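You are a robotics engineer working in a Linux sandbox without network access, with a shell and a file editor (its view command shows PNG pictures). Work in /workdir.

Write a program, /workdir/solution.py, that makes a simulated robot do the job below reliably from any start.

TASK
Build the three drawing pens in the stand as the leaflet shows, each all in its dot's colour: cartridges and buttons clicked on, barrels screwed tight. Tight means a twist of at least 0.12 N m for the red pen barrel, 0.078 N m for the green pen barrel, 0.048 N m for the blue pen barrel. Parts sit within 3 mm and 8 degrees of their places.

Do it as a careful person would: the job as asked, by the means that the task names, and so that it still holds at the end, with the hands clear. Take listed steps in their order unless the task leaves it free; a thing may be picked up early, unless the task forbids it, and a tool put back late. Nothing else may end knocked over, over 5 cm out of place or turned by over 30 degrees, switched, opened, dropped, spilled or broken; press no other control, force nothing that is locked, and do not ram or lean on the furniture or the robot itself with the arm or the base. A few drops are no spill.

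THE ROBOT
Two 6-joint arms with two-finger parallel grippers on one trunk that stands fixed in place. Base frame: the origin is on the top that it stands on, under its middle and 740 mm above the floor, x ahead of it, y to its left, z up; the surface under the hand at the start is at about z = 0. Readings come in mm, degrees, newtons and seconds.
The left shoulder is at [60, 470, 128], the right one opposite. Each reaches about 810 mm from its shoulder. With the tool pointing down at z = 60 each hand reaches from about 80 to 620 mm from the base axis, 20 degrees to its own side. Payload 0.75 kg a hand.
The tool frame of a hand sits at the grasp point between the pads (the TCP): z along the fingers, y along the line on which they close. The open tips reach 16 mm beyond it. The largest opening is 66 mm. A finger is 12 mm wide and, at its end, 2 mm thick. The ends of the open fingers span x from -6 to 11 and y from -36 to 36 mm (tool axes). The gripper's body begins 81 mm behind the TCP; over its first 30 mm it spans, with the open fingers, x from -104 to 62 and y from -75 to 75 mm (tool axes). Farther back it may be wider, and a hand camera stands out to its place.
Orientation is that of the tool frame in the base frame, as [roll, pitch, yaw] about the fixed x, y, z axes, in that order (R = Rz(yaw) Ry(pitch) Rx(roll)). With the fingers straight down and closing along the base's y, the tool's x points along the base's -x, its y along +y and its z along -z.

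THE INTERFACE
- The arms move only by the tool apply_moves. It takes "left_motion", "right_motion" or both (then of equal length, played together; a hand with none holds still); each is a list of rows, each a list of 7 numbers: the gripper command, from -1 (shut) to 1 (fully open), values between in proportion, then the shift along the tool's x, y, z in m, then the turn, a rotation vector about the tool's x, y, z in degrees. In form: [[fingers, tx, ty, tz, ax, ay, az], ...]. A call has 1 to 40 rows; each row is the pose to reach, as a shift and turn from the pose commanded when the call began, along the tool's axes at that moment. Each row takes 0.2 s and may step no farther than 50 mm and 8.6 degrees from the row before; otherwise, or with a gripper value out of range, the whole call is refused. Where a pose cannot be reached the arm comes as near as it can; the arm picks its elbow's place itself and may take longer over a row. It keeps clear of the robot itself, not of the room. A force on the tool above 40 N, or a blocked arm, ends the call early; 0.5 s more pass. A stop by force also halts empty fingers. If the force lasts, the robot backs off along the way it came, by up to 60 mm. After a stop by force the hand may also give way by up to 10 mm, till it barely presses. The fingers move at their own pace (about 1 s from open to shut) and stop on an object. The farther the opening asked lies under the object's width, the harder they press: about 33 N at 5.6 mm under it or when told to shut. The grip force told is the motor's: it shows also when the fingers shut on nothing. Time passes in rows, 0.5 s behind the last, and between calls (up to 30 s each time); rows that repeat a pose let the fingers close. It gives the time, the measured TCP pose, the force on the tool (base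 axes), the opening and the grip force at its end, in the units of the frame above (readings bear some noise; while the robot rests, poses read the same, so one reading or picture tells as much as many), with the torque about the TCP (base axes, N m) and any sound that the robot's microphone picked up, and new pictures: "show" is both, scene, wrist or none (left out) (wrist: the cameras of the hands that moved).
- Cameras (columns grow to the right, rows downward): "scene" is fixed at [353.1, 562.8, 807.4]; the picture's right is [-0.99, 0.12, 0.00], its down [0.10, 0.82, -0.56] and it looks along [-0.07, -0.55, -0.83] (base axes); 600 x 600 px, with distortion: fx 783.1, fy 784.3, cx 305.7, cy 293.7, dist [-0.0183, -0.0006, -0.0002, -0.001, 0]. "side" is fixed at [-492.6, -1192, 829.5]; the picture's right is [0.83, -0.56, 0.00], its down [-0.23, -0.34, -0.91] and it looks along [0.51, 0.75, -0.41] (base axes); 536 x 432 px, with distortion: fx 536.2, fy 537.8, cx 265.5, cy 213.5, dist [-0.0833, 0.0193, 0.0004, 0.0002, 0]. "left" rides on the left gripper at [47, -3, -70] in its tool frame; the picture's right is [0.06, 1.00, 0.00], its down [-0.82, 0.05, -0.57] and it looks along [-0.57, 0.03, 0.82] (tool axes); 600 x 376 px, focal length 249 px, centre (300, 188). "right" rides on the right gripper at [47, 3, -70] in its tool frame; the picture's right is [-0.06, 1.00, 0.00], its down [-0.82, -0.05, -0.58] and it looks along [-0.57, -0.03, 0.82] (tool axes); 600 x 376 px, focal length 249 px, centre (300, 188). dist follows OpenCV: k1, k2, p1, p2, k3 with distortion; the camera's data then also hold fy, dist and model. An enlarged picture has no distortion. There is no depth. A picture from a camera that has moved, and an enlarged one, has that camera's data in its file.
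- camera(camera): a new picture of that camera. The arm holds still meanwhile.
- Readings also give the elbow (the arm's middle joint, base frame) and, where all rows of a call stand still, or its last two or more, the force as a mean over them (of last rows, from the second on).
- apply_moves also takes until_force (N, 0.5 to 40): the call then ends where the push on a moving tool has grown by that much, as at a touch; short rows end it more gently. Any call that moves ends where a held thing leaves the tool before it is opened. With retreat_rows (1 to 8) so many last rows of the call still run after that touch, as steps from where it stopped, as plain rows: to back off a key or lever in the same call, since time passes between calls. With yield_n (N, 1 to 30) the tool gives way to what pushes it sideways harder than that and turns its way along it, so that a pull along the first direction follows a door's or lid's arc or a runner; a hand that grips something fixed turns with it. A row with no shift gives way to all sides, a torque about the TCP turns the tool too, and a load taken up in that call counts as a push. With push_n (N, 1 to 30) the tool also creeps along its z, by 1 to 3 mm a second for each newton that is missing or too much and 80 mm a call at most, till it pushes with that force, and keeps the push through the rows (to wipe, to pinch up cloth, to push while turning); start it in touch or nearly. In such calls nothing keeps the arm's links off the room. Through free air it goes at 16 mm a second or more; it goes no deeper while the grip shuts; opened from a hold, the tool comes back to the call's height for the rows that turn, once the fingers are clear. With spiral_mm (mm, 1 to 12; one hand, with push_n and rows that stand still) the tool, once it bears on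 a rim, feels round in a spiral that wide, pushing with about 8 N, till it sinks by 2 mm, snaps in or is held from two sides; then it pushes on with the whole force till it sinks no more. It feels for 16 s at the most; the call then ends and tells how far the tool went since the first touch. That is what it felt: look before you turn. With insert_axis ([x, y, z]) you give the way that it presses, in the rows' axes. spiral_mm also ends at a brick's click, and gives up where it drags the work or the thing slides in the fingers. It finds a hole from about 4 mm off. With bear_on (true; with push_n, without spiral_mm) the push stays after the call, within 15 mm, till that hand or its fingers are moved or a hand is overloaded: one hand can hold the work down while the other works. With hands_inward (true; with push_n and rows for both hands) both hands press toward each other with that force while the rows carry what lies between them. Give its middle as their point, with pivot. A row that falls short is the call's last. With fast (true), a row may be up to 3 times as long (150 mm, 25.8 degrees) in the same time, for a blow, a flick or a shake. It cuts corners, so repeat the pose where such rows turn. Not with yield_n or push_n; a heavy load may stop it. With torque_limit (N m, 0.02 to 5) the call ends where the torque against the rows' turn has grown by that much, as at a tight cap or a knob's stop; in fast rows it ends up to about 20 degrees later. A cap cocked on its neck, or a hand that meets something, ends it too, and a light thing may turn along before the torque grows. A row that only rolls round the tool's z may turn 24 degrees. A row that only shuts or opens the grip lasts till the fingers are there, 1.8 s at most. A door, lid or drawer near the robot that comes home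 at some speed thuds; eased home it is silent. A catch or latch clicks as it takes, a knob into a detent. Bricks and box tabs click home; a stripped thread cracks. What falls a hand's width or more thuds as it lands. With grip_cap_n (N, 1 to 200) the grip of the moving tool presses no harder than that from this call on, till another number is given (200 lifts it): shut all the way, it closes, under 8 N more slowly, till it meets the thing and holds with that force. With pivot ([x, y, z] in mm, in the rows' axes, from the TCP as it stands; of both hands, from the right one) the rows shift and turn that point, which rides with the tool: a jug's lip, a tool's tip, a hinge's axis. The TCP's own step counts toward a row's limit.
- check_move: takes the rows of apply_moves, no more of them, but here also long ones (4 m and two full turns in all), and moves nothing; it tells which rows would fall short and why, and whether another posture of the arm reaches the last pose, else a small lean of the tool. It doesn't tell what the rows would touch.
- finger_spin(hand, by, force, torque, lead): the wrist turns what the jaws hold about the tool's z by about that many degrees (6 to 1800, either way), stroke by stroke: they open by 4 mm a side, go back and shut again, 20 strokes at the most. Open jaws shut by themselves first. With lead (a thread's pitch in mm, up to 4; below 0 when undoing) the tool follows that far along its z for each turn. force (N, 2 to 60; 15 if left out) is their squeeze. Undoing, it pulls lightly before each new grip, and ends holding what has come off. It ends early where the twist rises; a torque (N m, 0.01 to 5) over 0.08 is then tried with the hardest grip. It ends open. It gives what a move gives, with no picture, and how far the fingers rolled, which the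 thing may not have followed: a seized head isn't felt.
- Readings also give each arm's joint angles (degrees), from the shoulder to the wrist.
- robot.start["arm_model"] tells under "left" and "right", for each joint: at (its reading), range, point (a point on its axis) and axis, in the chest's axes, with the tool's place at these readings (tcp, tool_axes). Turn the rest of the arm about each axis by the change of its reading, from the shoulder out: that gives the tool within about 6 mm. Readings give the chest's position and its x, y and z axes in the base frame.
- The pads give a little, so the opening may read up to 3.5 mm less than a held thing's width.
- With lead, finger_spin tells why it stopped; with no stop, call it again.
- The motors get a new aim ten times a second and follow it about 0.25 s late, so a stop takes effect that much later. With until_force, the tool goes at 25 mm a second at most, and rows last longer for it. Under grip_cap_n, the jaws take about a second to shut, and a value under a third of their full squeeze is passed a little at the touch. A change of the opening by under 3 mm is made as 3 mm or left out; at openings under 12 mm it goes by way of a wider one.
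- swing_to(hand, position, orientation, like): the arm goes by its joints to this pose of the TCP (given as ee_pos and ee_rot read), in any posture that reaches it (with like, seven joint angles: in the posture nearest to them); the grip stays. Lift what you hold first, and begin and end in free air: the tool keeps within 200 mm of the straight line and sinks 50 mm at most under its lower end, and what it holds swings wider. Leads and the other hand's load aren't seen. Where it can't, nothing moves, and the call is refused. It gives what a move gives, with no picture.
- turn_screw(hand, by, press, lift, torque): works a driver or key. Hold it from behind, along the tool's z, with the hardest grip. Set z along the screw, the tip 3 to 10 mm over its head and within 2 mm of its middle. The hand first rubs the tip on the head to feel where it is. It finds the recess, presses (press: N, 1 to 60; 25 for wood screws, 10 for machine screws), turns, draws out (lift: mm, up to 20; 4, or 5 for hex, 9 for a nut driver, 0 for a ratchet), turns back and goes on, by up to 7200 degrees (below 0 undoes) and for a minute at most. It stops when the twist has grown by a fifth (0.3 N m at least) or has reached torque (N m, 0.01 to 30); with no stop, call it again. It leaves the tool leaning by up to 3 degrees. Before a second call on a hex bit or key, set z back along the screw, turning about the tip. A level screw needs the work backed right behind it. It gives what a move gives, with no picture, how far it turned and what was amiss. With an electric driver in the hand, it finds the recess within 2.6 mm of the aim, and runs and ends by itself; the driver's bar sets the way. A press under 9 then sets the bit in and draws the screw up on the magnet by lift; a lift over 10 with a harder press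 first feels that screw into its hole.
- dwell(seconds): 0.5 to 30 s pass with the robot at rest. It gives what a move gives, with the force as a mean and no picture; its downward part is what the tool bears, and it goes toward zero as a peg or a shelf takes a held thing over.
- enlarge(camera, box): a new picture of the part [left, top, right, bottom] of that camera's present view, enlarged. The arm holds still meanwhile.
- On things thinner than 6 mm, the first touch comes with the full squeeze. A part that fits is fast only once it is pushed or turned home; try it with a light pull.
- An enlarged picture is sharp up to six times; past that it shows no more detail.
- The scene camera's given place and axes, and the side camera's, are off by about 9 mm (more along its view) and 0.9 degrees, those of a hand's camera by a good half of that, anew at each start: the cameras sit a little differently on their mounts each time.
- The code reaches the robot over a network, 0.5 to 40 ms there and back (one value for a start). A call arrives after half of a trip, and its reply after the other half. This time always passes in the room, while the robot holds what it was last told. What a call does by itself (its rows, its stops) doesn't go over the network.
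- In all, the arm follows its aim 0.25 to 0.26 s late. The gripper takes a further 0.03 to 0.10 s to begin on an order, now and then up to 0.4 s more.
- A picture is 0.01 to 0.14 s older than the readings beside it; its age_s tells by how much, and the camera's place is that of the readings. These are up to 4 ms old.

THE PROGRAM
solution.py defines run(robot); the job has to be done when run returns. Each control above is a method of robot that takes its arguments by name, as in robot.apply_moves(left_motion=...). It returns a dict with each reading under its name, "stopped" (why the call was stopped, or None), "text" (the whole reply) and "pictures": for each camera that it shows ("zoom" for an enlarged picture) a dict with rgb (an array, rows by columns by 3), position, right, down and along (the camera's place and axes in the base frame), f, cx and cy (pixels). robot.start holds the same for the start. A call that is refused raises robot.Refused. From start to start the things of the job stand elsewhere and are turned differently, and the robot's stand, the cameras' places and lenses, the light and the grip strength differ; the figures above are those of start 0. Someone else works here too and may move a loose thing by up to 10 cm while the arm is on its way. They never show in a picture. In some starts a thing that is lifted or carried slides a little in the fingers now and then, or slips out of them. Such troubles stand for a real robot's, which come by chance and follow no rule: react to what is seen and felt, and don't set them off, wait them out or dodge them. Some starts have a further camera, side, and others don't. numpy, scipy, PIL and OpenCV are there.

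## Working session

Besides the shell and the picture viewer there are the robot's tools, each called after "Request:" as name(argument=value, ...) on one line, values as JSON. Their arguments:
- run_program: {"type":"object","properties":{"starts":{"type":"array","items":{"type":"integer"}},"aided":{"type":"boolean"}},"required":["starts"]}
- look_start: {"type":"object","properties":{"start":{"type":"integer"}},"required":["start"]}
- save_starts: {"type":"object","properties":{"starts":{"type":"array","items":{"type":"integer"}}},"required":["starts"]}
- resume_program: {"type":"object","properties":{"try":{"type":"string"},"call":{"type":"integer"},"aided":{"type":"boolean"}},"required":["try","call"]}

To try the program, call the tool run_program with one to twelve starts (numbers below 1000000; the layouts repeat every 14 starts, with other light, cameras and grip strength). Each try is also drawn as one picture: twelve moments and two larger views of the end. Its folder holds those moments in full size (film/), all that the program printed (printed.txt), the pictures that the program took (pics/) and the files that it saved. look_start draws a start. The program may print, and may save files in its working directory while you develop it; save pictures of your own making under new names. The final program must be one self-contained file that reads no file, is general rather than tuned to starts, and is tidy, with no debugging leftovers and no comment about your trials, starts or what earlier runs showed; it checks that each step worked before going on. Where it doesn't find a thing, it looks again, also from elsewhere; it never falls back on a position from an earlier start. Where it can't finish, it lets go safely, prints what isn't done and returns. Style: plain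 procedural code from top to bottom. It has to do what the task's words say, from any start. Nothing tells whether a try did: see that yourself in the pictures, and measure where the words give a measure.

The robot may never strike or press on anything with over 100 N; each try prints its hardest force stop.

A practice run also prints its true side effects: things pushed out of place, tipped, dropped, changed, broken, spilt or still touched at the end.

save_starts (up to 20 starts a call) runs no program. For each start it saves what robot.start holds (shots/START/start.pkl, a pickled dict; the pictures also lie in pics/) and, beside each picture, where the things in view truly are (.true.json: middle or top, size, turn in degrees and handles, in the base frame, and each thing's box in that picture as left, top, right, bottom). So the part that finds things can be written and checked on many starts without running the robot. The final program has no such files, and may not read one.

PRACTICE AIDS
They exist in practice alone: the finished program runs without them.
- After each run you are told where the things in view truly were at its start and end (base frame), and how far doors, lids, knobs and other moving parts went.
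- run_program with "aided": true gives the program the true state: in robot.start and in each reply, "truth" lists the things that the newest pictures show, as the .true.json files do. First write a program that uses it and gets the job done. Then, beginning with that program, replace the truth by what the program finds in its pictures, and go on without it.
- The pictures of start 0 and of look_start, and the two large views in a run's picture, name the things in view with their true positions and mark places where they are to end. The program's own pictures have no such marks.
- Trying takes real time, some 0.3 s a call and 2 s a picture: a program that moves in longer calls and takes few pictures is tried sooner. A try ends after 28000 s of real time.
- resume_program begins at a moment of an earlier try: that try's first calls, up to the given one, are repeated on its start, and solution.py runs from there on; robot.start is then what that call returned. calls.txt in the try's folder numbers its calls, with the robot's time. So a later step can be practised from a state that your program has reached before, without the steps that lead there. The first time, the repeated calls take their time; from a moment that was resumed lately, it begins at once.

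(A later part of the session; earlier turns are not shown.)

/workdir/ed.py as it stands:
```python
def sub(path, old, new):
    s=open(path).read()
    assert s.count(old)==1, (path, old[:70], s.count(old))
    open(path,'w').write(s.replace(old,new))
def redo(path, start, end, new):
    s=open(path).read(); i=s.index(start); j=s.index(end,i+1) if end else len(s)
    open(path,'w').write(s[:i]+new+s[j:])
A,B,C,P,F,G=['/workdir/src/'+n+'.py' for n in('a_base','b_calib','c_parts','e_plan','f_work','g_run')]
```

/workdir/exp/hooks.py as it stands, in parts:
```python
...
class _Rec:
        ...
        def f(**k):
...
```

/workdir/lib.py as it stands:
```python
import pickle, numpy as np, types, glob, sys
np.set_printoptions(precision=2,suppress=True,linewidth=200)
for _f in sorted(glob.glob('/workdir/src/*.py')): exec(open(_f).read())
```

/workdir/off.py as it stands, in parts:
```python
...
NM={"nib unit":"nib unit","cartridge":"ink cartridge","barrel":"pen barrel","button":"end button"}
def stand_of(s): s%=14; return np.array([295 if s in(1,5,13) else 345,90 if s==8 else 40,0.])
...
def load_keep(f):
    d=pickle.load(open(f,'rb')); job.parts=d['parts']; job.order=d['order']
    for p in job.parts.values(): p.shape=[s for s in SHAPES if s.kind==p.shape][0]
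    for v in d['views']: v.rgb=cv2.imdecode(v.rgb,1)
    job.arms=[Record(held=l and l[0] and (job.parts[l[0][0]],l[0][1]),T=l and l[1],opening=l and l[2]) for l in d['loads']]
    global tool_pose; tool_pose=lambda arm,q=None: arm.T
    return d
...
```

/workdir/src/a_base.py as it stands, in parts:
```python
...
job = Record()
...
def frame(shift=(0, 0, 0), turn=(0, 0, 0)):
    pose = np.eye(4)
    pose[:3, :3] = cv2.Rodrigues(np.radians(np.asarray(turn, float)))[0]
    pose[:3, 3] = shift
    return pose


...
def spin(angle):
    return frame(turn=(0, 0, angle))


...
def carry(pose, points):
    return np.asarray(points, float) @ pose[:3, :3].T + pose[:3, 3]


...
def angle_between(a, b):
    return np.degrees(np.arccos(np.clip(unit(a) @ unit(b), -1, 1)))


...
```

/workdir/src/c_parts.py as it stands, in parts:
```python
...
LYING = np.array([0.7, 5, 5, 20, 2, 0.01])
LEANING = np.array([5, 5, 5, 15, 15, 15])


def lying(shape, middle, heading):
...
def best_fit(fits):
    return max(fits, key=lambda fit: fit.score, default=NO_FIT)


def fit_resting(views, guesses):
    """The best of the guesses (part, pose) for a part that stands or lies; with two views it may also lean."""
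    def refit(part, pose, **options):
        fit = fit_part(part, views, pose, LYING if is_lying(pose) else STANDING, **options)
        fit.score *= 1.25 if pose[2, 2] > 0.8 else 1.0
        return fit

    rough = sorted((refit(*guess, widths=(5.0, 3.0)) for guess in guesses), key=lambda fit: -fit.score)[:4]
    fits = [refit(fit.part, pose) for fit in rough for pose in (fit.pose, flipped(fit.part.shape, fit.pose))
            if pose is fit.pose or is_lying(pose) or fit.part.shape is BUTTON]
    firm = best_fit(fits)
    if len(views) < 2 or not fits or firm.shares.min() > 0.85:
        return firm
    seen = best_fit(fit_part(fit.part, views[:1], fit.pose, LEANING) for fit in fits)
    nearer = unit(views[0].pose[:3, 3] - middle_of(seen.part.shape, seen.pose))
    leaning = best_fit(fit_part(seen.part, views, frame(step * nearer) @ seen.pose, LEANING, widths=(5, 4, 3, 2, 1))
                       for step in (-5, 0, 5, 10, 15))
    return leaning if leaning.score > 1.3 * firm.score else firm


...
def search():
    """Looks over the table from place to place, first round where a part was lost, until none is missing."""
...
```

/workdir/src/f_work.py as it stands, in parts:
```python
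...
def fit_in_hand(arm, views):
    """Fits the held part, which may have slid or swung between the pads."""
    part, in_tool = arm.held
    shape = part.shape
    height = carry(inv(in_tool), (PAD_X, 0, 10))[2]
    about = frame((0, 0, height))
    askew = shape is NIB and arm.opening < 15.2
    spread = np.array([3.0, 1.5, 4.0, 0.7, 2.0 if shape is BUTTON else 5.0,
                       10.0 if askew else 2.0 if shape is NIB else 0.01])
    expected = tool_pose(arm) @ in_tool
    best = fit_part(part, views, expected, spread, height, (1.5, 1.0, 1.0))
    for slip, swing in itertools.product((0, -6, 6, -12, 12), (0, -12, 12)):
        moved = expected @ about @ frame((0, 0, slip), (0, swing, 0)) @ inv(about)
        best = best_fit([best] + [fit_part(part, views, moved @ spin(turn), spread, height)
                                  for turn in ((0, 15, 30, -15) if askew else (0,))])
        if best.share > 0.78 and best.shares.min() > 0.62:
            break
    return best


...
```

View /workdir/v/a.png

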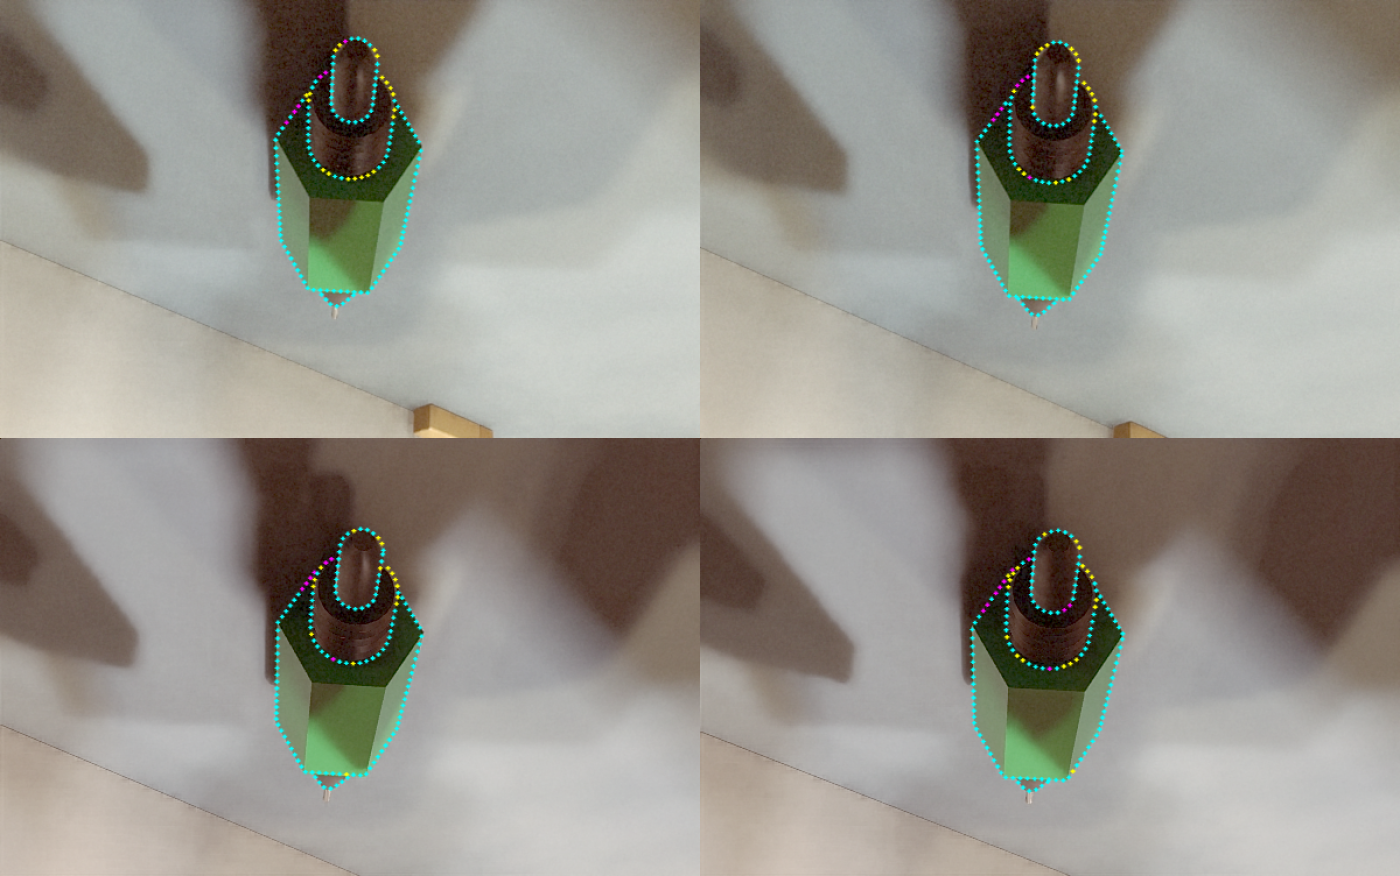

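```bash
cd /workdir && cat > bench5.py <<'E'
exec(open('/workdir/off.py').read())
import multiprocessing as mp
def one(f):
    s=int(f.split('start')[1].split('/')[0]); job.stand=frame(stand_of(s))
    d=load_keep(f); gs=[(job.parts[k],g) for k,g in d['guesses']]
    if not gs: return None
    t0=time.process_time(); fit=fit_resting(d['views'],gs); dt=time.process_time()-t0
    def err(part,P):
        t=d['truth'].get(part.colour+' '+NM[part.shape.kind])
        if t is None: return None
        C=np.array(t['centre'])-stand_of(s); e=norm(carry(P,(0,0,(part.shape.low+part.shape.high)/2))-C)
        tilt=angle_between(P[:3,2],np.array([0,0,1.]))
        return e,abs(tilt-t['tilt'])
    if not hasattr(fit,'part'): return None
    return f,fit.part.name,fit.share,fit.score,err(fit.part,fit.pose),d['out'] and err(job.parts[d['out'][0]],d['out'][1]),dt,fit.whole
fs=sorted(f for r in sys.argv[1:] for f in glob.glob(f'runs/{r}_start*/k*_rest*.pkl'))
R=[r for r in mp.Pool(2).map(one,fs) if r]
bad=lambda e: e is None or e[0]>3 or e[1]>15
for r in R:
    if (bad(r[4]) or bad(r[5])) and r[2]>.5 and r[3]>15 and (r[7] or 'rest2' in r[0]) and r[4]: print(r[0][5:],r[1],'%.2f %.0f'%r[2:4],'new',np.round(r[4],1),'old',r[5] and np.round(r[5],1))
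ok=[r for r in R if not bad(r[4])]
print(len(R),'good new',len(ok),'old',sum(not bad(r[5]) for r in R),'median err',np.median([r[4][0] for r in ok]),'share',np.mean([r[2] for r in ok]),'cpu',np.mean([r[6] for r in R]))
E
python3 - <<'E'
exec(open('/workdir/ed.py').read())
sub(C,'''    firm = best_fit(fits)
''','''    fits += [refit(*guess, widths=NARROW) for guess in guesses[:1]]
    for fit in sorted(fits, key=lambda fit: -fit.score)[:3]:
        if best_fit(fits).share < 0.8:
            fits += [refit(fit.part, frame(1.5 * spin(turn)[:3, 0]) @ fit.pose, widths=NARROW)
                     for turn in range(0, 360, 60)]
    firm = best_fit(fits)
''')
sub(C,'''LEANING = np.array([5, 5, 5, 15, 15, 15])
''','''LEANING = np.array([5, 5, 5, 15, 15, 15])
NARROW = (2.0, 1.5, 1.0)  # how far from an outline edges are sought, round by round, when the pose is nearly known
''')
sub(F,"(1.5, 1.0, 1.0))","NARROW)")
E
time python3 bench5.py 033
```

```text
033_start28/k0795_rest1.pkl red button 0.88 22 new [3.7 0.1] old [3.7 0.1]
033_start30/k0135_rest1.pkl green nib unit 0.81 80 new [1.1 0.2] old [6.5 3.1]
033_start30/k0141_rest2.pkl green nib unit 0.82 170 new [0.9 0.6] old [7.  3.8]
033_start30/k0147_rest2.pkl green nib unit 0.82 167 new [0.8 0.7] old [7.  3.9]
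033_start33/k0119_rest1.pkl green nib unit 0.77 68 new [1.3 0.1] old [6.3 2.5]
033_start33/k0130_rest2.pkl green nib unit 0.80 154 new [0.9 0.4] old [7.  3.9]
033_start33/k0136_rest2.pkl green nib unit 0.80 146 new [0.9 0.6] old [6.9 3.6]
033_start33/k0290_rest2.pkl green nib unit 0.79 146 new [0.7 0.5] old [6.5 4.5]
033_start33/k0301_rest2.pkl green nib unit 0.79 145 new [0.6 0.7] old [6.7 3.4]
033_start33/k0311_rest2.pkl green nib unit 0.80 150 new [0.7 0.4] old [6.8 4.3]
033_start33/k0324_rest2.pkl green nib unit 0.79 143 new [0.7 0.5] old [7.  3.6]
033_start33/k0332_rest2.pkl green nib unit 0.79 144 new [0.7 0.8] old [7.  3.7]
033_start33/k0340_rest2.pkl green nib unit 0.80 151 new [0.6 0.6] old [7.1 4. ]
033_start33/k0472_rest1.pkl blue cartridge 0.69 17 new [4.8 0. ] old [5.8 0. ]
033_start33/k0636_rest1.pkl green barrel 0.72 84 new [3.7 0.9] old [3.1 0.6]
033_start36/k0359_rest1.pkl red cartridge 0.88 78 new [ 4.6 10.7] old [ 4.6 10.7]
033_start36/k0363_rest2.pkl red cartridge 0.90 174 new [4.2 9.2] old [4.2 9.2]
033_start36/k0757_rest2.pkl green button 0.62 40 new [79.6  0.1] old [79.6  0.1]
033_start36/k1091_rest1.pkl red button 0.83 37 new [ 2.4 37. ] old [ 2.4 37. ]
033_start36/k1094_rest2.pkl red button 0.82 70 new [ 2.2 37.5] old [ 2.2 37.5]
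033_start37/k0395_rest1.pkl blue cartridge 0.71 53 new [34.3 71.5] old [30.3 68. ]
033_start37/k0406_rest1.pkl blue cartridge 0.70 53 new [27.4 72.4] old [27.4 72.4]
033_start38/k0069_rest1.pkl blue barrel 0.88 88 new [17.7  0.6] old [17.7  0.6]
033_start38/k0735_rest1.pkl blue barrel 0.94 184 new [3.5 0.7] old [3.5 0.7]
033_start38/k0858_rest1.pkl blue barrel 0.97 213 new [1.8 1.3] old [5.7 1.4]
033_start38/k0893_rest2.pkl blue barrel 0.86 192 new [2.  0.6] old [5.8 0.8]
033_start38/k0896_rest2.pkl blue barrel 0.72 121 new [5.8 0.9] old [6.4 0.7]
033_start38/k1073_rest2.pkl red button 0.61 35 new [55.5  0.2] old [55.5  0.2]
033_start38/k1149_rest1.pkl green button 0.85 21 new [ 7.3 54.8] old [ 6.  53.8]
033_start38/k1276_rest1.pkl green button 0.78 21 new [ 6.1 53. ] old [ 6.1 53.8]
452 good new 397 old 382 median err 0.6354845915522453 share 0.8894176098438825 cpu 0.4435928340243363
real	1m51.448s
user	3m22.500s
sys	0m1.905s
```

```bash
cd /workdir && awk '/RELEASE red button/,0' runs/033_start36/log.txt | grep -v "pen \|hand \|settle" | cut -c1-170 | head -40; echo; grep -B6 -A3 "passed its limit" runs/033_start37/log.txt | grep -v "stops so far'\]" | cut -c1-170 | head -14; echo;  grep -B6 -A2 "passed its limit" runs/033_start33/log.txt | cut -c1-170 | head -12
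```

```text
[749 t1441] RELEASE red button [-21. -49. 200.]
   [750 t1442 apply_moves]  ['heard: thud']
[751 t1444] SETBACK in finish the red button left the fingers
[754 t1447] BEGIN green button
[754 t1447] plan green button left build merit -0.2 tilt 0 q [-53.  25.  70.  -1.  84.  36.] cpu 0.6
[757 t1452]   rest green button o [147.7  31.7  11.8] mid [147.7  31.7  19.3] ax [-0.1 -0. ] head -164 sc 40 sh [0.16 0.96] shift [-0.  -0.  -0.1 -0. ]
[757 t1452]   rest green button o [147.5  32.5  11.9] mid [147.5  32.5  19.4] ax [0. 0.] head 88 sc 0 sh [0.15] shift [-0. -0.]
[765 t1477]   rest red button o [ -48.6 -160.9   19.1] mid [ -47.1 -153.6   19. ] ax [12. 56.] head 78 sc 53 sh [0.95] shift [ 0. -0.]
[766 t1477]   rest green button o [73.7 57.4 11.9] mid [73.6 57.4 19.4] ax [-0.2  0. ] head 170 sc 75 sh [0.95] shift [ 0. -0.]
[766 t1477] searched, missing []
[766 t1477] plan green button left build merit -0.1 tilt 0 q [-53.  25.  70.  -1.  84.  36.] cpu 0.6
[771 t1496]   rest green button o [73.7 58.5 11.9] mid [73.7 58.5 19.4] ax [-0.1 -0. ] head -158 sc 134 sh [0.89 0.96] shift [ 0.   0.   0.9 -0.2]
[782 t1507] picked 13.1
[786 t1521]   post [ 0.03  0.96 -0.29] dist 238 cpu 0.4
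[796 t1526]   peck IN n 5 [-0.3  0.5  0.8] [ 0.7 -0.9]
   [797 t1527 apply_moves]  ['heard: snap']
[797 t1527]   press True n 1 [ 0.2  0.2 -0.4] [ 0.2 -0.4]
[803 t1531]   inspect 0.2
[803 t1531] DONE green button
[803 t1531] BEGIN blue button
[803 t1531] plan blue button right build merit -1.7 tilt 45 q [ 53.  20.  89.  34.  36. 130.] cpu 0.3
[807 t1543]   rest blue button o [  20.7 -347.4    7.6] mid [  20.6 -354.9    7.5] ax [ -0.7 -57.3] head -91 sc 138 sh [0.91 0.96] shift [-0.   0.1 -0.1  0.5]
[817 t1553] picked 13.1
[823 t1575]   post [ 0.85 -0.46 -0.27] dist 188 cpu 0.8
[833 t1581]   peck IN n 5 [0.5 0.2 2.5] [0.5 0.6]
   [835 t1583 apply_moves]  ['heard: snap']
[835 t1583]   press True n 2 [0.5 1.2 0.2] [ 0.1 -0.3]
[841 t1588]   inspect 0.2
[841 t1588] DONE blue button
[841 t1588] BEGIN red button
[841 t1588] plan red button right drag merit 6.6 tilt 90 q [59. 35. 75. -1. 72. 39.] cpu 5.8
[846 t1610]   rest red button o [ -48.9 -160.1   18.7] mid [ -47.4 -152.8   18.9] ax [12. 56.] head 78 sc 111 sh [0.9  0.95] shift [ 0.  -0.   0.7 -0.4]
[851 t1620] dragged by [13.   22.52 -0.  ]
[851 t1620] plan red button right drag merit 10.2 tilt 89 q [57. 33. 79. -1. 70. 37.] cpu 5.7
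[854 t1627]   rest red button o [ -48.  -160.7   19.1] mid [ -45.3 -153.7   19. ] ax [20.6 53.5] head 69 sc 34 sh [0.94] shift [ 0. -0.] cut
[854 t1627] plan red button right drag merit 6.6 tilt 91 q [59. 35. 74. -1. 72. 39.] cpu 5.8
[857 t1636]   rest red button o [ -48.  -160.7   19. ] mid [ -45.4 -153.7   18.9] ax [20.6 53.5] head 69 sc 94 sh [0.9  0.94] shift [ 0.  -0.  -0.   0.1] cut
[863 t1646] dragged by [13.   22.52 -0.  ]
[863 t1646] plan red button right drag merit 10.4 tilt 90 q [58. 34. 77. -1. 71. 38.] cpu 5.4
[866 t1654]   rest red button o [ -40.1 -150.4   18.9] mid [ -43.  -157.3   19. ] ax [-22.4 -52.7] head -113 sc 32 sh [0.93] shift [ 0. -0.] cut

[96 t273]   rest green nib unit o [60.  95.8 19.5] mid [ 55.8 106.   19.8] ax [-21.7  53. ] head 112 sc 200 sh [0.86 0.87] shift [ 0.   0.   0.  -0.1]
[101 t282] dragged by [25.11  6.73  0.  ]
[101 t282] plan green nib unit left shift merit -1.8 tilt 90 q [-67.  30.  86.   2.  62. -50.] cpu 0.9
[104 t286]   rest green nib unit o [81.8 97.  18.8] mid [ 77.8 107.2  19.3] ax [-20.8  53.3] head 111 sc 83 sh [0.83] shift [ 0. -0.]
[104 t286] plan green nib unit left build merit -3.3 tilt 50 q [-40.  49.  58. -44.  91. -67.] cpu 0.0
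[107 t291]   rest green nib unit o [82.1 96.7 19. ] mid [ 78.1 107.   19.5] ax [-20.9  53.3] head 111 sc 129 sh [0.7  0.82] shift [ 0.   0.1 -0.1 -0.4]
   [116 t300 apply_moves] stopped in row 1 (left hand): the force on the tool passed its limit at 40 N (the readings are from after the  ['stops so far: 1, the hardest at
[116 t300] SETBACK in settle the left arm was stopped: stopped in row 1 (left hand): the force on the tool passed its limit at 40 N (the readings are from after the stop)
[116 t300] clear hand left
   [117 t301 apply_moves]  ['stops so far: 1, the hardest at 40 N']
   [118 t304 apply_moves]  ['stops so far: 1, the hardest at 40 N']

[145 t416]   rest blue nib unit o [-68.1 319.7  19.5] mid [-58.8 313.9  19.5] ax [ 48.5 -30.5] head -32 sc 188 sh [0.85 0.86] shift [ 0.  -0.  -0.1  0.4]
[152 t426] dragged by [ 8.   13.86  0.  ]
[152 t426] plan blue nib unit left shift merit -2.8 tilt 90 q [-76.  34.  78.   0.  68. -37.] cpu 0.9
[155 t429]   rest blue nib unit o [-63.4 324.7  20. ] mid [-53.9 319.3  19.6] ax [ 49.9 -28.1] head -29 sc 79 sh [0.83] shift [ 0. -0.]
[155 t429] plan blue nib unit left drag merit 6.1 tilt 92 q [-26. -12. 141.  -0.  50.  14.] cpu 1.2
[158 t433]   rest blue nib unit o [-63.7 324.8  20.4] mid [-54.1 319.4  19.8] ax [ 49.9 -28. ] head -29 sc 179 sh [0.87 0.83] shift [-0.   0.   0.   0.2]
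   [164 t442 apply_moves] stopped in row 9 (left hand): the force on the tool passed its limit at 40 N (the readings are from after the  ['stops so far: 1, the hardest at
   [165 t443 apply_moves]  ['stops so far: 1, the hardest at 40 N']
[165 t443] dragged by [22.52 13.    0.  ]
```

```bash
cd /workdir && awk '/BEGIN red nib/,/SETBACK/' runs/033_start38/log.txt | grep -v "rest " | cut -c1-190 | head -24; echo; awk '/RELEASE blue barrel/,0' runs/033_start38/log.txt | grep -v "stops so far'\]\|settle\|rest \| hand \|roll" | cut -c1-150 | awk 'NR<=50'
```

```text
[84 t292] BEGIN red nib unit
[84 t292] plan red nib unit left drag merit 5.7 tilt 91 q [-46.  17. 103.  -4.  58.  -7.] cpu 0.8
[94 t307] dragged by [25.11 -6.73  0.  ]
[94 t307] plan red nib unit left shift merit -1.8 tilt 90 q [-66.  20. 103.  -4.  57.  74.] cpu 0.9
[97 t311] plan red nib unit left shift merit -2.0 tilt 105 q [-58.  18. 106. -22.  54.  92.] cpu 0.9
[105 t323] picked 16.0
[111 t335] put down [-111.57   57.07   19.5 ]
[111 t335] plan red nib unit left build merit -1.6 tilt 45 q [-33.  40.  73. -44.  89. -55.] cpu 0.0
[120 t352] picked 15.8
[124 t369]   post [-0.12  0.96 -0.25] dist 191 cpu 0.4
[127 t370]   hand red nib unit o [ 8.8 60.5 82.1] mid [ 8.7 60.4 93.1] ax [-0.2 -0.2] head -138 sc 149 sh [0.9  0.88] shift [-0.  0.  0.  0.] cut [  0.4   0.1  -1.    0.2  -0.1 -18.6] open 1
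[132 t373]   hand red nib unit o [ 7.4 59.9 83.5] mid [ 7.4 59.9 94.5] ax [ 0.1 -0.2] head -75 sc 147 sh [0.84 0.9 ] shift [-0.1  0.   0.1  0.1] cut [ 0.1  0.   0.  -0.1 -0.2  2.2] open 14.6
[139 t380]   peck IN n 7 [-0.4 -0.4  6.9] [ 1.1 -0.2]
[143 t383]   press False n 4 [-0.4 -0.4  6.6] [1.2 0.3]
[149 t388]   pen red nib unit o [ 7.7 60.6 45.9] mid [ 8.  60.4 56.9] ax [ 1.2 -0.8] head -34 sc 146 sh [0.84 0.92] shift [-0.  0.  0.  0.] [0.3, 0.3]
[149 t388]   inspect 6.9
[149 t388] SETBACK in finish the red nib unit stands too high
[218 t510] BEGIN red nib unit
[218 t510] plan red nib unit left build merit -4.5 tilt 50 q [-70.  34.  88.  46.  77.  60.] cpu 0.0
[229 t525] picked 15.6
[234 t544]   post [-0.25  0.93 -0.28] dist 241 cpu 0.4
[237 t545]   hand red nib unit o [ 9.4 60.9 85.3] mid [ 9.3 60.9 96.3] ax [-0.8 -0.2] head -163 sc 136 sh [0.88 0.96] shift [ 0.6 -0.3  0.   0. ] cut [-1.5 -0.4 -0.6  0.   0.7 -2. ] open 15.
[251 t557]   peck IN n 14 [-0.   0.6  6.2] [-0.5 -1.8]
[255 t560]   press False n 4 [-0.1  0.4  5.4] [-0.8 -1. ]

[698 t1289] RELEASE blue barrel [ 10. -62. 176.]
[700 t1293] SETBACK in finish the blue barrel left the fingers
[703 t1296] BEGIN blue barrel
[735 t1407] searched, missing []
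[735 t1407] plan blue barrel right build merit -0.7 tilt 15 q [  62.   30.   67.  -13.   73. -123.] cpu 0.3
[748 t1422] picked 12.9
[752 t1434]   post [-0.2  -0.94 -0.28] dist 241 cpu 0.6
[757 t1434]   pen blue cartridge o [  6.1 -60.1  67.1] mid [  3.6 -60.8  95. ] ax [-5.1 -1.5] head -163 sc 0 sh [0.24 0.06] shift [-0.  -0.   0.1  0.2
[764 t1437]   pen blue cartridge o [  6.4 -60.1  67.1] mid [  4.1 -61.2  95. ] ax [-4.7 -2.2] head -155 sc 0 sh [0.24 0.11] shift [-0.1 -0.   0.4  0.2
[771 t1440]   pen blue cartridge o [  7.1 -61.   66.9] mid [  5.7 -62.6  94.8] ax [-2.7 -3.1] head -131 sc 0 sh [0.28 0.13] shift [ 0.  -0.  -0.2  0.2
[774 t1450]   post [-0.7  -0.65 -0.28] dist 190 cpu 0.6
[779 t1451]   pen blue cartridge o [  8.7 -60.1  67. ] mid [  8.4 -60.3  95. ] ax [-0.6 -0.5] head -138 sc 0 sh [0.54 0.14] shift [ 0.  -0.1 -0.   0. 
[786 t1454]   pen blue cartridge o [  8.6 -59.7  67.1] mid [  8.9 -60.   95.1] ax [ 0.7 -0.5] head -36 sc 0 sh [0.51 0.13] shift [ 0.1 -0.1 -0.1  0.1]
[793 t1457]   pen blue cartridge o [  5.7 -58.5  67.2] mid [  3.  -57.3  95.1] ax [-5.4  2.5] head 155 sc 0 sh [0.29 0.18] shift [-0.  0.  0.  0.] [0.
[797 t1473]   post [ 0.45 -0.74 -0.5 ] dist 299 cpu 0.7
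[802 t1474]   pen blue cartridge o [  6.  -61.3  66.6] mid [  4.  -62.9  94.4] ax [-4.1 -3.3] head -141 sc 0 sh [0.26 0.16] shift [-0.  -0.  -0.1 -0. 
[809 t1477]   pen blue cartridge o [  6.4 -60.   66.9] mid [  4.1 -60.6  94.8] ax [-4.8 -1.1] head -167 sc 0 sh [0.28 0.07] shift [-0. -0. -0.  0.] [0
[816 t1480]   pen blue cartridge o [  6.1 -61.1  66.3] mid [  4.  -62.6  94.2] ax [-4.3 -3.1] head -144 sc 0 sh [0.25 0.16] shift [ 0.  -0.1 -0.1 -0. 
[819 t1487]   post [ 0.16 -0.91 -0.38] dist 239 cpu 0.6
[824 t1488]   pen blue cartridge o [  5.9 -59.8  65.9] mid [  3.3 -60.5  93.7] ax [-5.4 -1.4] head -165 sc 0 sh [0.23 0.17] shift [ 0.  -0.   0.  -0.1
[831 t1491]   pen blue cartridge o [  6.2 -59.6  66.2] mid [  3.6 -59.8  94.1] ax [-5.3 -0.4] head -175 sc 0 sh [0.29 0.17] shift [ 0.  -0.1  0.  -0.1
[838 t1494]   pen blue cartridge o [  5.8 -59.6  66.1] mid [  3.  -59.8  94. ] ax [-5.7 -0.4] head -176 sc 0 sh [0.1  0.16] shift [ 0.  -0.1 -0.  -0.1
[838 t1494] SETBACK in finish the blue barrel does not go on
[850 t1518] put down [-120.  -50.   12.]
[850 t1518] BEGIN blue barrel
[850 t1518] plan blue barrel right build merit -0.6 tilt 15 q [ 54.  28.  71.   9.  69. 144.] cpu 0.4
[858 t1532] searched, missing []
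[858 t1532] plan blue barrel right shift merit -1.6 tilt 90 q [ 70.  33.  80.  -1.  67. 113.] cpu 4.4
[861 t1540] plan blue barrel right shift merit -1.6 tilt 90 q [ 70.  33.  80.  -1.  67. 113.] cpu 4.4
[872 t1556] picked 13.3
[878 t1567] put down [-90.89 -74.43  19.  ]
[878 t1567] plan blue barrel left build merit -1.5 tilt 30 q [-62.  23.  82.  12.  47. 150.] cpu 0.2
[883 t1586] plan blue barrel right shift merit -1.4 tilt 75 q [  40.   44.   87.   65.   94. -132.] cpu 4.3
[888 t1609] plan blue barrel left build merit -1.5 tilt 30 q [-62.  23.  82.  12.  47. 150.] cpu 0.2
[893 t1628] plan blue barrel left build merit -1.5 tilt 30 q [-62.  23.  82.  12.  47. 150.] cpu 0.2
   [903 t1644 apply_moves] stopped in row 5 (left hand): the held thing left the tool; the commanded pose is now the measured one []
[903 t1644] SETBACK in pick_up the blue barrel left the fingers
[907 t1649] BEGIN blue barrel
[910 t1658] searched, missing []
[910 t1658] plan blue barrel left build merit -2.0 tilt 45 q [-73.  34.  72.  43.  67.  91.] cpu 0.2
[919 t1676] picked 13.1
[924 t1696]   post [-0.45  0.85 -0.29] dist 187 cpu 0.7
[929 t1697]   pen blue cartridge o [ 10.9 -60.8  66. ] mid [ 14.1 -61.9  93.8] ax [ 6.6 -2.3] head -19 sc 0 sh [0.29 0.16] shift [-0.3 -0.  -0.  -0.1]
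[936 t1700]   pen blue cartridge o [ 11.  -59.9  66. ] mid [ 14.4 -59.4  93.8] ax [6.8 0.9] head 8 sc 0 sh [0.23 0.17] shift [ 0.  0. -0. -0.] [0.3, 0
[943 t1703]   pen blue cartridge o [ 10.9 -60.   66.2] mid [ 13.9 -60.4  94. ] ax [ 6.1 -0.8] head -8 sc 0 sh [0.27 0.17] shift [ 0.4  0.9 -0.1  0. ] 
[946 t1712]   post [ 0.12  0.95 -0.29] dist 239 cpu 0.6
[951 t1712]   pen blue cartridge o [ 10.6 -60.4  67.1] mid [ 12.7 -61.   95. ] ax [ 4.4 -1.2] head -15 sc 0 sh [0.25 0.25] shift [ 0.4 -0.2 -0.   0. ]
[958 t1715]   pen blue cartridge o [  6.5 -59.6  67.4] mid [  4.8 -60.1  95.4] ax [-3.5 -1.1] head -163 sc 0 sh [0.62 0.29] shift [-0.   0.1 -0.   0.1
[965 t1719]   pen blue cartridge o [ 10.6 -60.4  67.1] mid [ 12.5 -61.1  95. ] ax [ 4.  -1.5] head -21 sc 0 sh [0.29 0.23] shift [ 0.1 -0.5 -0.   0. ]
[968 t1725]   post [-0.15  0.95 -0.28] dist 239 cpu 0.7
```

View /workdir/runs/033_start38/film.png

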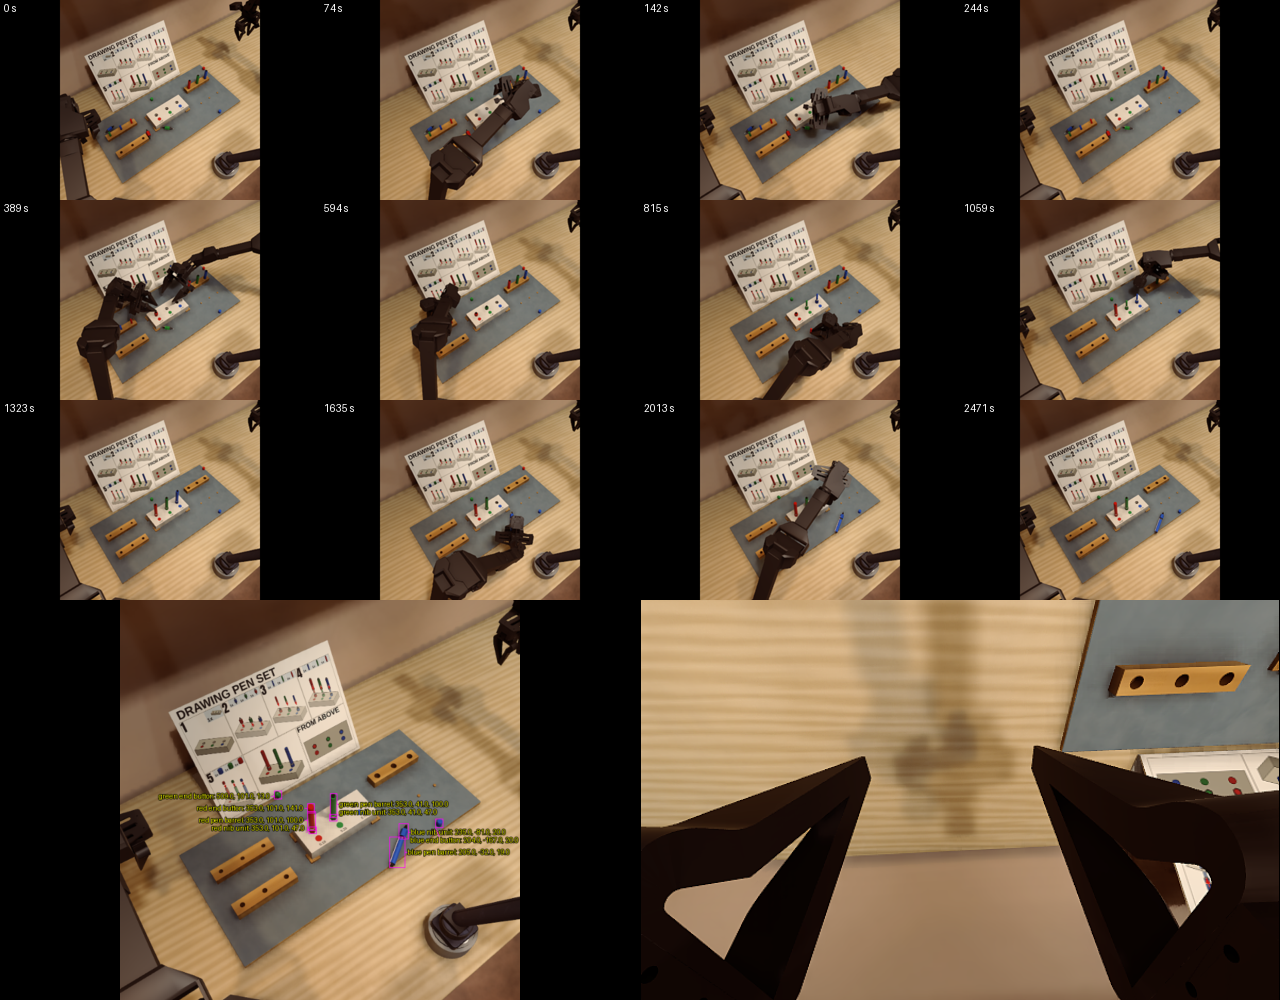

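```bash
cd /workdir && python3 - <<'E'
import re,glob,collections
R=collections.defaultdict(list)
for f in sorted(glob.glob('runs/03[23]_start*/log.txt')):
    cur=None;p=None
    for l in open(f):
        if 'BEGIN' in l: cur=l.split()[4]
        m=re.search(r'press (\w+) n (\d+) \[(.*?)\]',l)
        if m: p=(m[1],float(m[3].split()[2]),int(m[2]))
        m=re.search(r'inspect (\S+)',l)
        if m:
            if p: R[cur].append((p[1],float(m[1]),p[0][0])); p=None
            else: R['tight'].append((float(m[1]),0,''))
for k,v in R.items():
    v.sort(); print(k,len(v),' '.join('%.1f/%.1f%s'%(a,b,c if c=='T' and k in('nib','barrel') else '') for a,b,c in v[:3]+v[3:-14:6]+v[-14:]),' max inspect',sorted(b for a,b,c in v)[-5:], 'min',sorted(b for a,b,c in v)[:3])
E
awk '/RELEASE blue cartridge/,0' runs/033_start33/log.txt | grep "blue cartridge" | cut -c1-170 | head -6; awk '/RELEASE green button/,0' runs/033_start33/log.txt | grep "green button\|dragged\|put down" | cut -c1-150 | head -30
```

```text
nib 61 -0.8/-0.3 -0.5/-0.1 -0.5/-0.1 -0.4/0.0 -0.3/-0.0 -0.2/0.0 -0.1/-0.1 -0.0/0.0 0.0/0.1 0.1/0.1 0.2/0.1 0.2/0.2 0.2/0.2 0.3/0.1 0.4/0.0 0.5/0.0 0.6/0.1 0.6/0.1 0.7/-0.1 0.7/-0.1 0.7/0.0 0.7/0.1 1.4/-0.1 5.4/0.0 6.6/6.9  max inspect [0.1, 0.1, 0.2, 0.2, 6.9] min [-0.3, -0.1, -0.1]
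cartridge 59 -1.0/-0.4 -0.7/-0.1 -0.6/-0.3 -0.5/-0.1 -0.3/-0.3 -0.2/-0.4 -0.2/0.0 -0.1/0.0 0.0/-0.1 0.0/0.3 0.2/0.1 0.2/0.1 0.3/-0.1 0.4/0.2 0.4/0.2 0.6/0.2 0.6/0.4 0.6/0.8 0.8/-0.1 0.8/0.2 0.8/0.6 0.9/1.0 1.1/-0.1 1.1/0.7  max inspect [0.4, 0.6, 0.7, 0.8, 1.0] min [-0.7, -0.5, -0.4]
barrel 58 2.3/3.8 2.6/3.6 2.7/3.6 2.7/3.9 3.0/4.0 3.3/3.5 3.3/4.0 3.4/4.2 3.5/3.7 3.7/3.6 3.7/4.4 3.8/3.6 3.8/3.7 3.8/4.1 3.9/3.5 3.9/3.6 3.9/3.8 3.9/3.9 4.0/3.8 4.2/3.7 4.5/3.6 4.5/3.7 4.6/4.1 5.3/4.7  max inspect [4.2, 4.2, 4.4, 4.6, 4.7] min [3.3, 3.4, 3.4]
tight 58 -0.3/0.0 -0.3/0.0 -0.2/0.0 -0.2/0.0 -0.0/0.0 0.0/0.0 0.1/0.0 0.1/0.0 0.1/0.0 0.2/0.0 0.2/0.0 0.2/0.0 0.2/0.0 0.2/0.0 0.2/0.0 0.2/0.0 0.2/0.0 0.2/0.0 0.3/0.0 0.3/0.0 0.3/0.0 0.4/0.0 0.7/0.0 0.7/0.0  max inspect [0, 0, 0, 0, 0] min [0, 0, 0]
button 55 -0.4/-2.4 -0.4/0.2 -0.4/0.2 -0.4/0.4 -0.2/0.2 -0.1/0.3 0.0/-2.4 0.0/0.3 0.0/0.5 0.2/-2.7 0.2/0.2 0.2/0.4 0.2/0.5 0.2/0.5 0.2/0.5 0.3/0.5 0.5/-1.9 0.5/0.4 0.5/0.4 0.6/0.6 0.7/-1.3 0.9/-2.5 1.0/-2.1 1.1/-2.0  max inspect [0.5, 0.6, 0.6, 0.6, 0.7] min [-2.7, -2.5, -2.5]
[463 t1046] RELEASE blue cartridge [ 50. 226.  93.]
[465 t1048] SETBACK in finish the blue cartridge left the fingers
[469 t1053] BEGIN blue cartridge
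[472 t1059]   rest blue cartridge o [-31.6 214.4  16.5] mid [-25.3 241.7  16.5] ax [12.9 55.8] head 77 sc 16 sh [0.7] shift [-0. -0.]
[484 t1098]   rest blue cartridge o [-21.4 255.8  16.7] mid [-27.4 228.4  16.6] ax [-12.3 -56. ] head -102 sc 94 sh [0.95] shift [0.1 0. ]
[484 t1098] plan blue cartridge left drag merit -1.9 tilt 54 q [ -52.   25.  102.   18.   89. -159.] cpu 0.8
[805 t1724] RELEASE green button [  1. 101. 231.]
[807 t1727] SETBACK in finish the green button left the fingers
[810 t1730] BEGIN green button
[813 t1735]   rest green button o [-18.5 157.2  19. ] mid [-12.9 152.1  19. ] ax [ 42.4 -38.6] head -42 sc 51 sh [0.95] shift [-0.  0.]
[813 t1735] plan green button left drag merit 9.0 tilt 90 q [-49.  12. 112.   0.  56. -10.] cpu 4.3
[816 t1744]   rest green button o [-18.7 157.6  19.1] mid [-13.2 152.6  19.1] ax [ 42.4 -38.6] head -42 sc 109 sh [0.87 0.95] shift [ 0.   0.  -0.5  0
[821 t1752] dragged by [16.  0.  0.]
[821 t1752] plan green button left drag merit 11.1 tilt 90 q [-51.  13. 111.   0.  57. -12.] cpu 5.1
[824 t1759]   rest green button o [-17.4 166.1  19.1] mid [-12.4 160.5  19.1] ax [ 38.  -42.9] head -48 sc 31 sh [0.93] shift [-0.  0.] cut
[824 t1759] plan green button left drag merit 9.2 tilt 90 q [-48.  11. 114.   0.  56.  -9.] cpu 4.5
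[827 t1766]   rest green button o [-17.5 166.3  19.2] mid [-12.4 160.8  19.2] ax [ 38.4 -42.5] head -48 sc 95 sh [0.89 0.93] shift [ 0.   0.  -0.2  0.
[833 t1775] dragged by [16.  0.  0.]
[833 t1775] plan green button left drag merit 10.9 tilt 90 q [-48.   8. 117.   0.  55.  -8.] cpu 4.9
[836 t1781]   rest green button o [ -8.9 168.5  19.1] mid [ -4.1 162.8  19.1] ax [ 36.8 -43.9] head -50 sc 34 sh [0.74] shift [0. 0.]
[836 t1781] plan green button left drag merit 10.9 tilt 90 q [-46.   9. 116.   0.  55.  -7.] cpu 5.3
[839 t1788]   rest green button o [ -8.4 168.4  18.5] mid [ -3.6 162.6  17.9] ax [ 36.6 -43.9] head -50 sc 135 sh [0.89 0.93] shift [ 0.  -0.  -0.2 -0
[844 t1797] dragged by [ 8.   13.86 -0.  ]
[844 t1797] plan green button left drag merit 10.8 tilt 94 q [-46.   7. 120.   0.  54.  -6.] cpu 4.9
[847 t1804]   rest green button o [ -2.4 173.9  19.1] mid [  2.5 168.3  19.1] ax [ 37.8 -43.1] head -49 sc 59 sh [0.9] shift [0. 0.]
[847 t1804] plan green button left drag merit 11.2 tilt 90 q [-47.   7. 119.   0.  54.  -7.] cpu 5.0
[850 t1811]   rest green button o [ -2.3 173.9  19.2] mid [  2.6 168.3  19.2] ax [ 37.8 -43.1] head -49 sc 125 sh [0.89 0.91] shift [ 0.   0.  -0.1 -0
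[858 t1821] dragged by [-8.   13.86  0.  ]
[858 t1821] plan green button left shift merit -7.6 tilt 60 q [ -90.   44.   82.   43.   99. -141.] cpu 4.3
[861 t1833]   rest green button o [ -3.2 174.1  18.9] mid [  1.8 168.5  19. ] ax [ 38.3 -42.6] head -48 sc 36 sh [0.92] shift [0. 0.] cut
[861 t1833] plan green button left drag merit 11.2 tilt 90 q [-47.   7. 119.   0.  54.  -7.] cpu 4.6
[864 t1844]   rest green button o [ -3.4 174.6  19. ] mid [  1.6 169.   19. ] ax [ 38.3 -42.7] head -48 sc 100 sh [0.89 0.92] shift [ 0.   0.  -0.2  0
[870 t1853] dragged by [-8.   13.86  0.  ]
[870 t1853] SETBACK in finish the green button cannot be taken the right way
[874 t1858] BEGIN green button
[874 t1858] plan green button left shift merit -8.0 tilt 60 q [ -90.   44.   82.   43.   99. -141.] cpu 4.8
```

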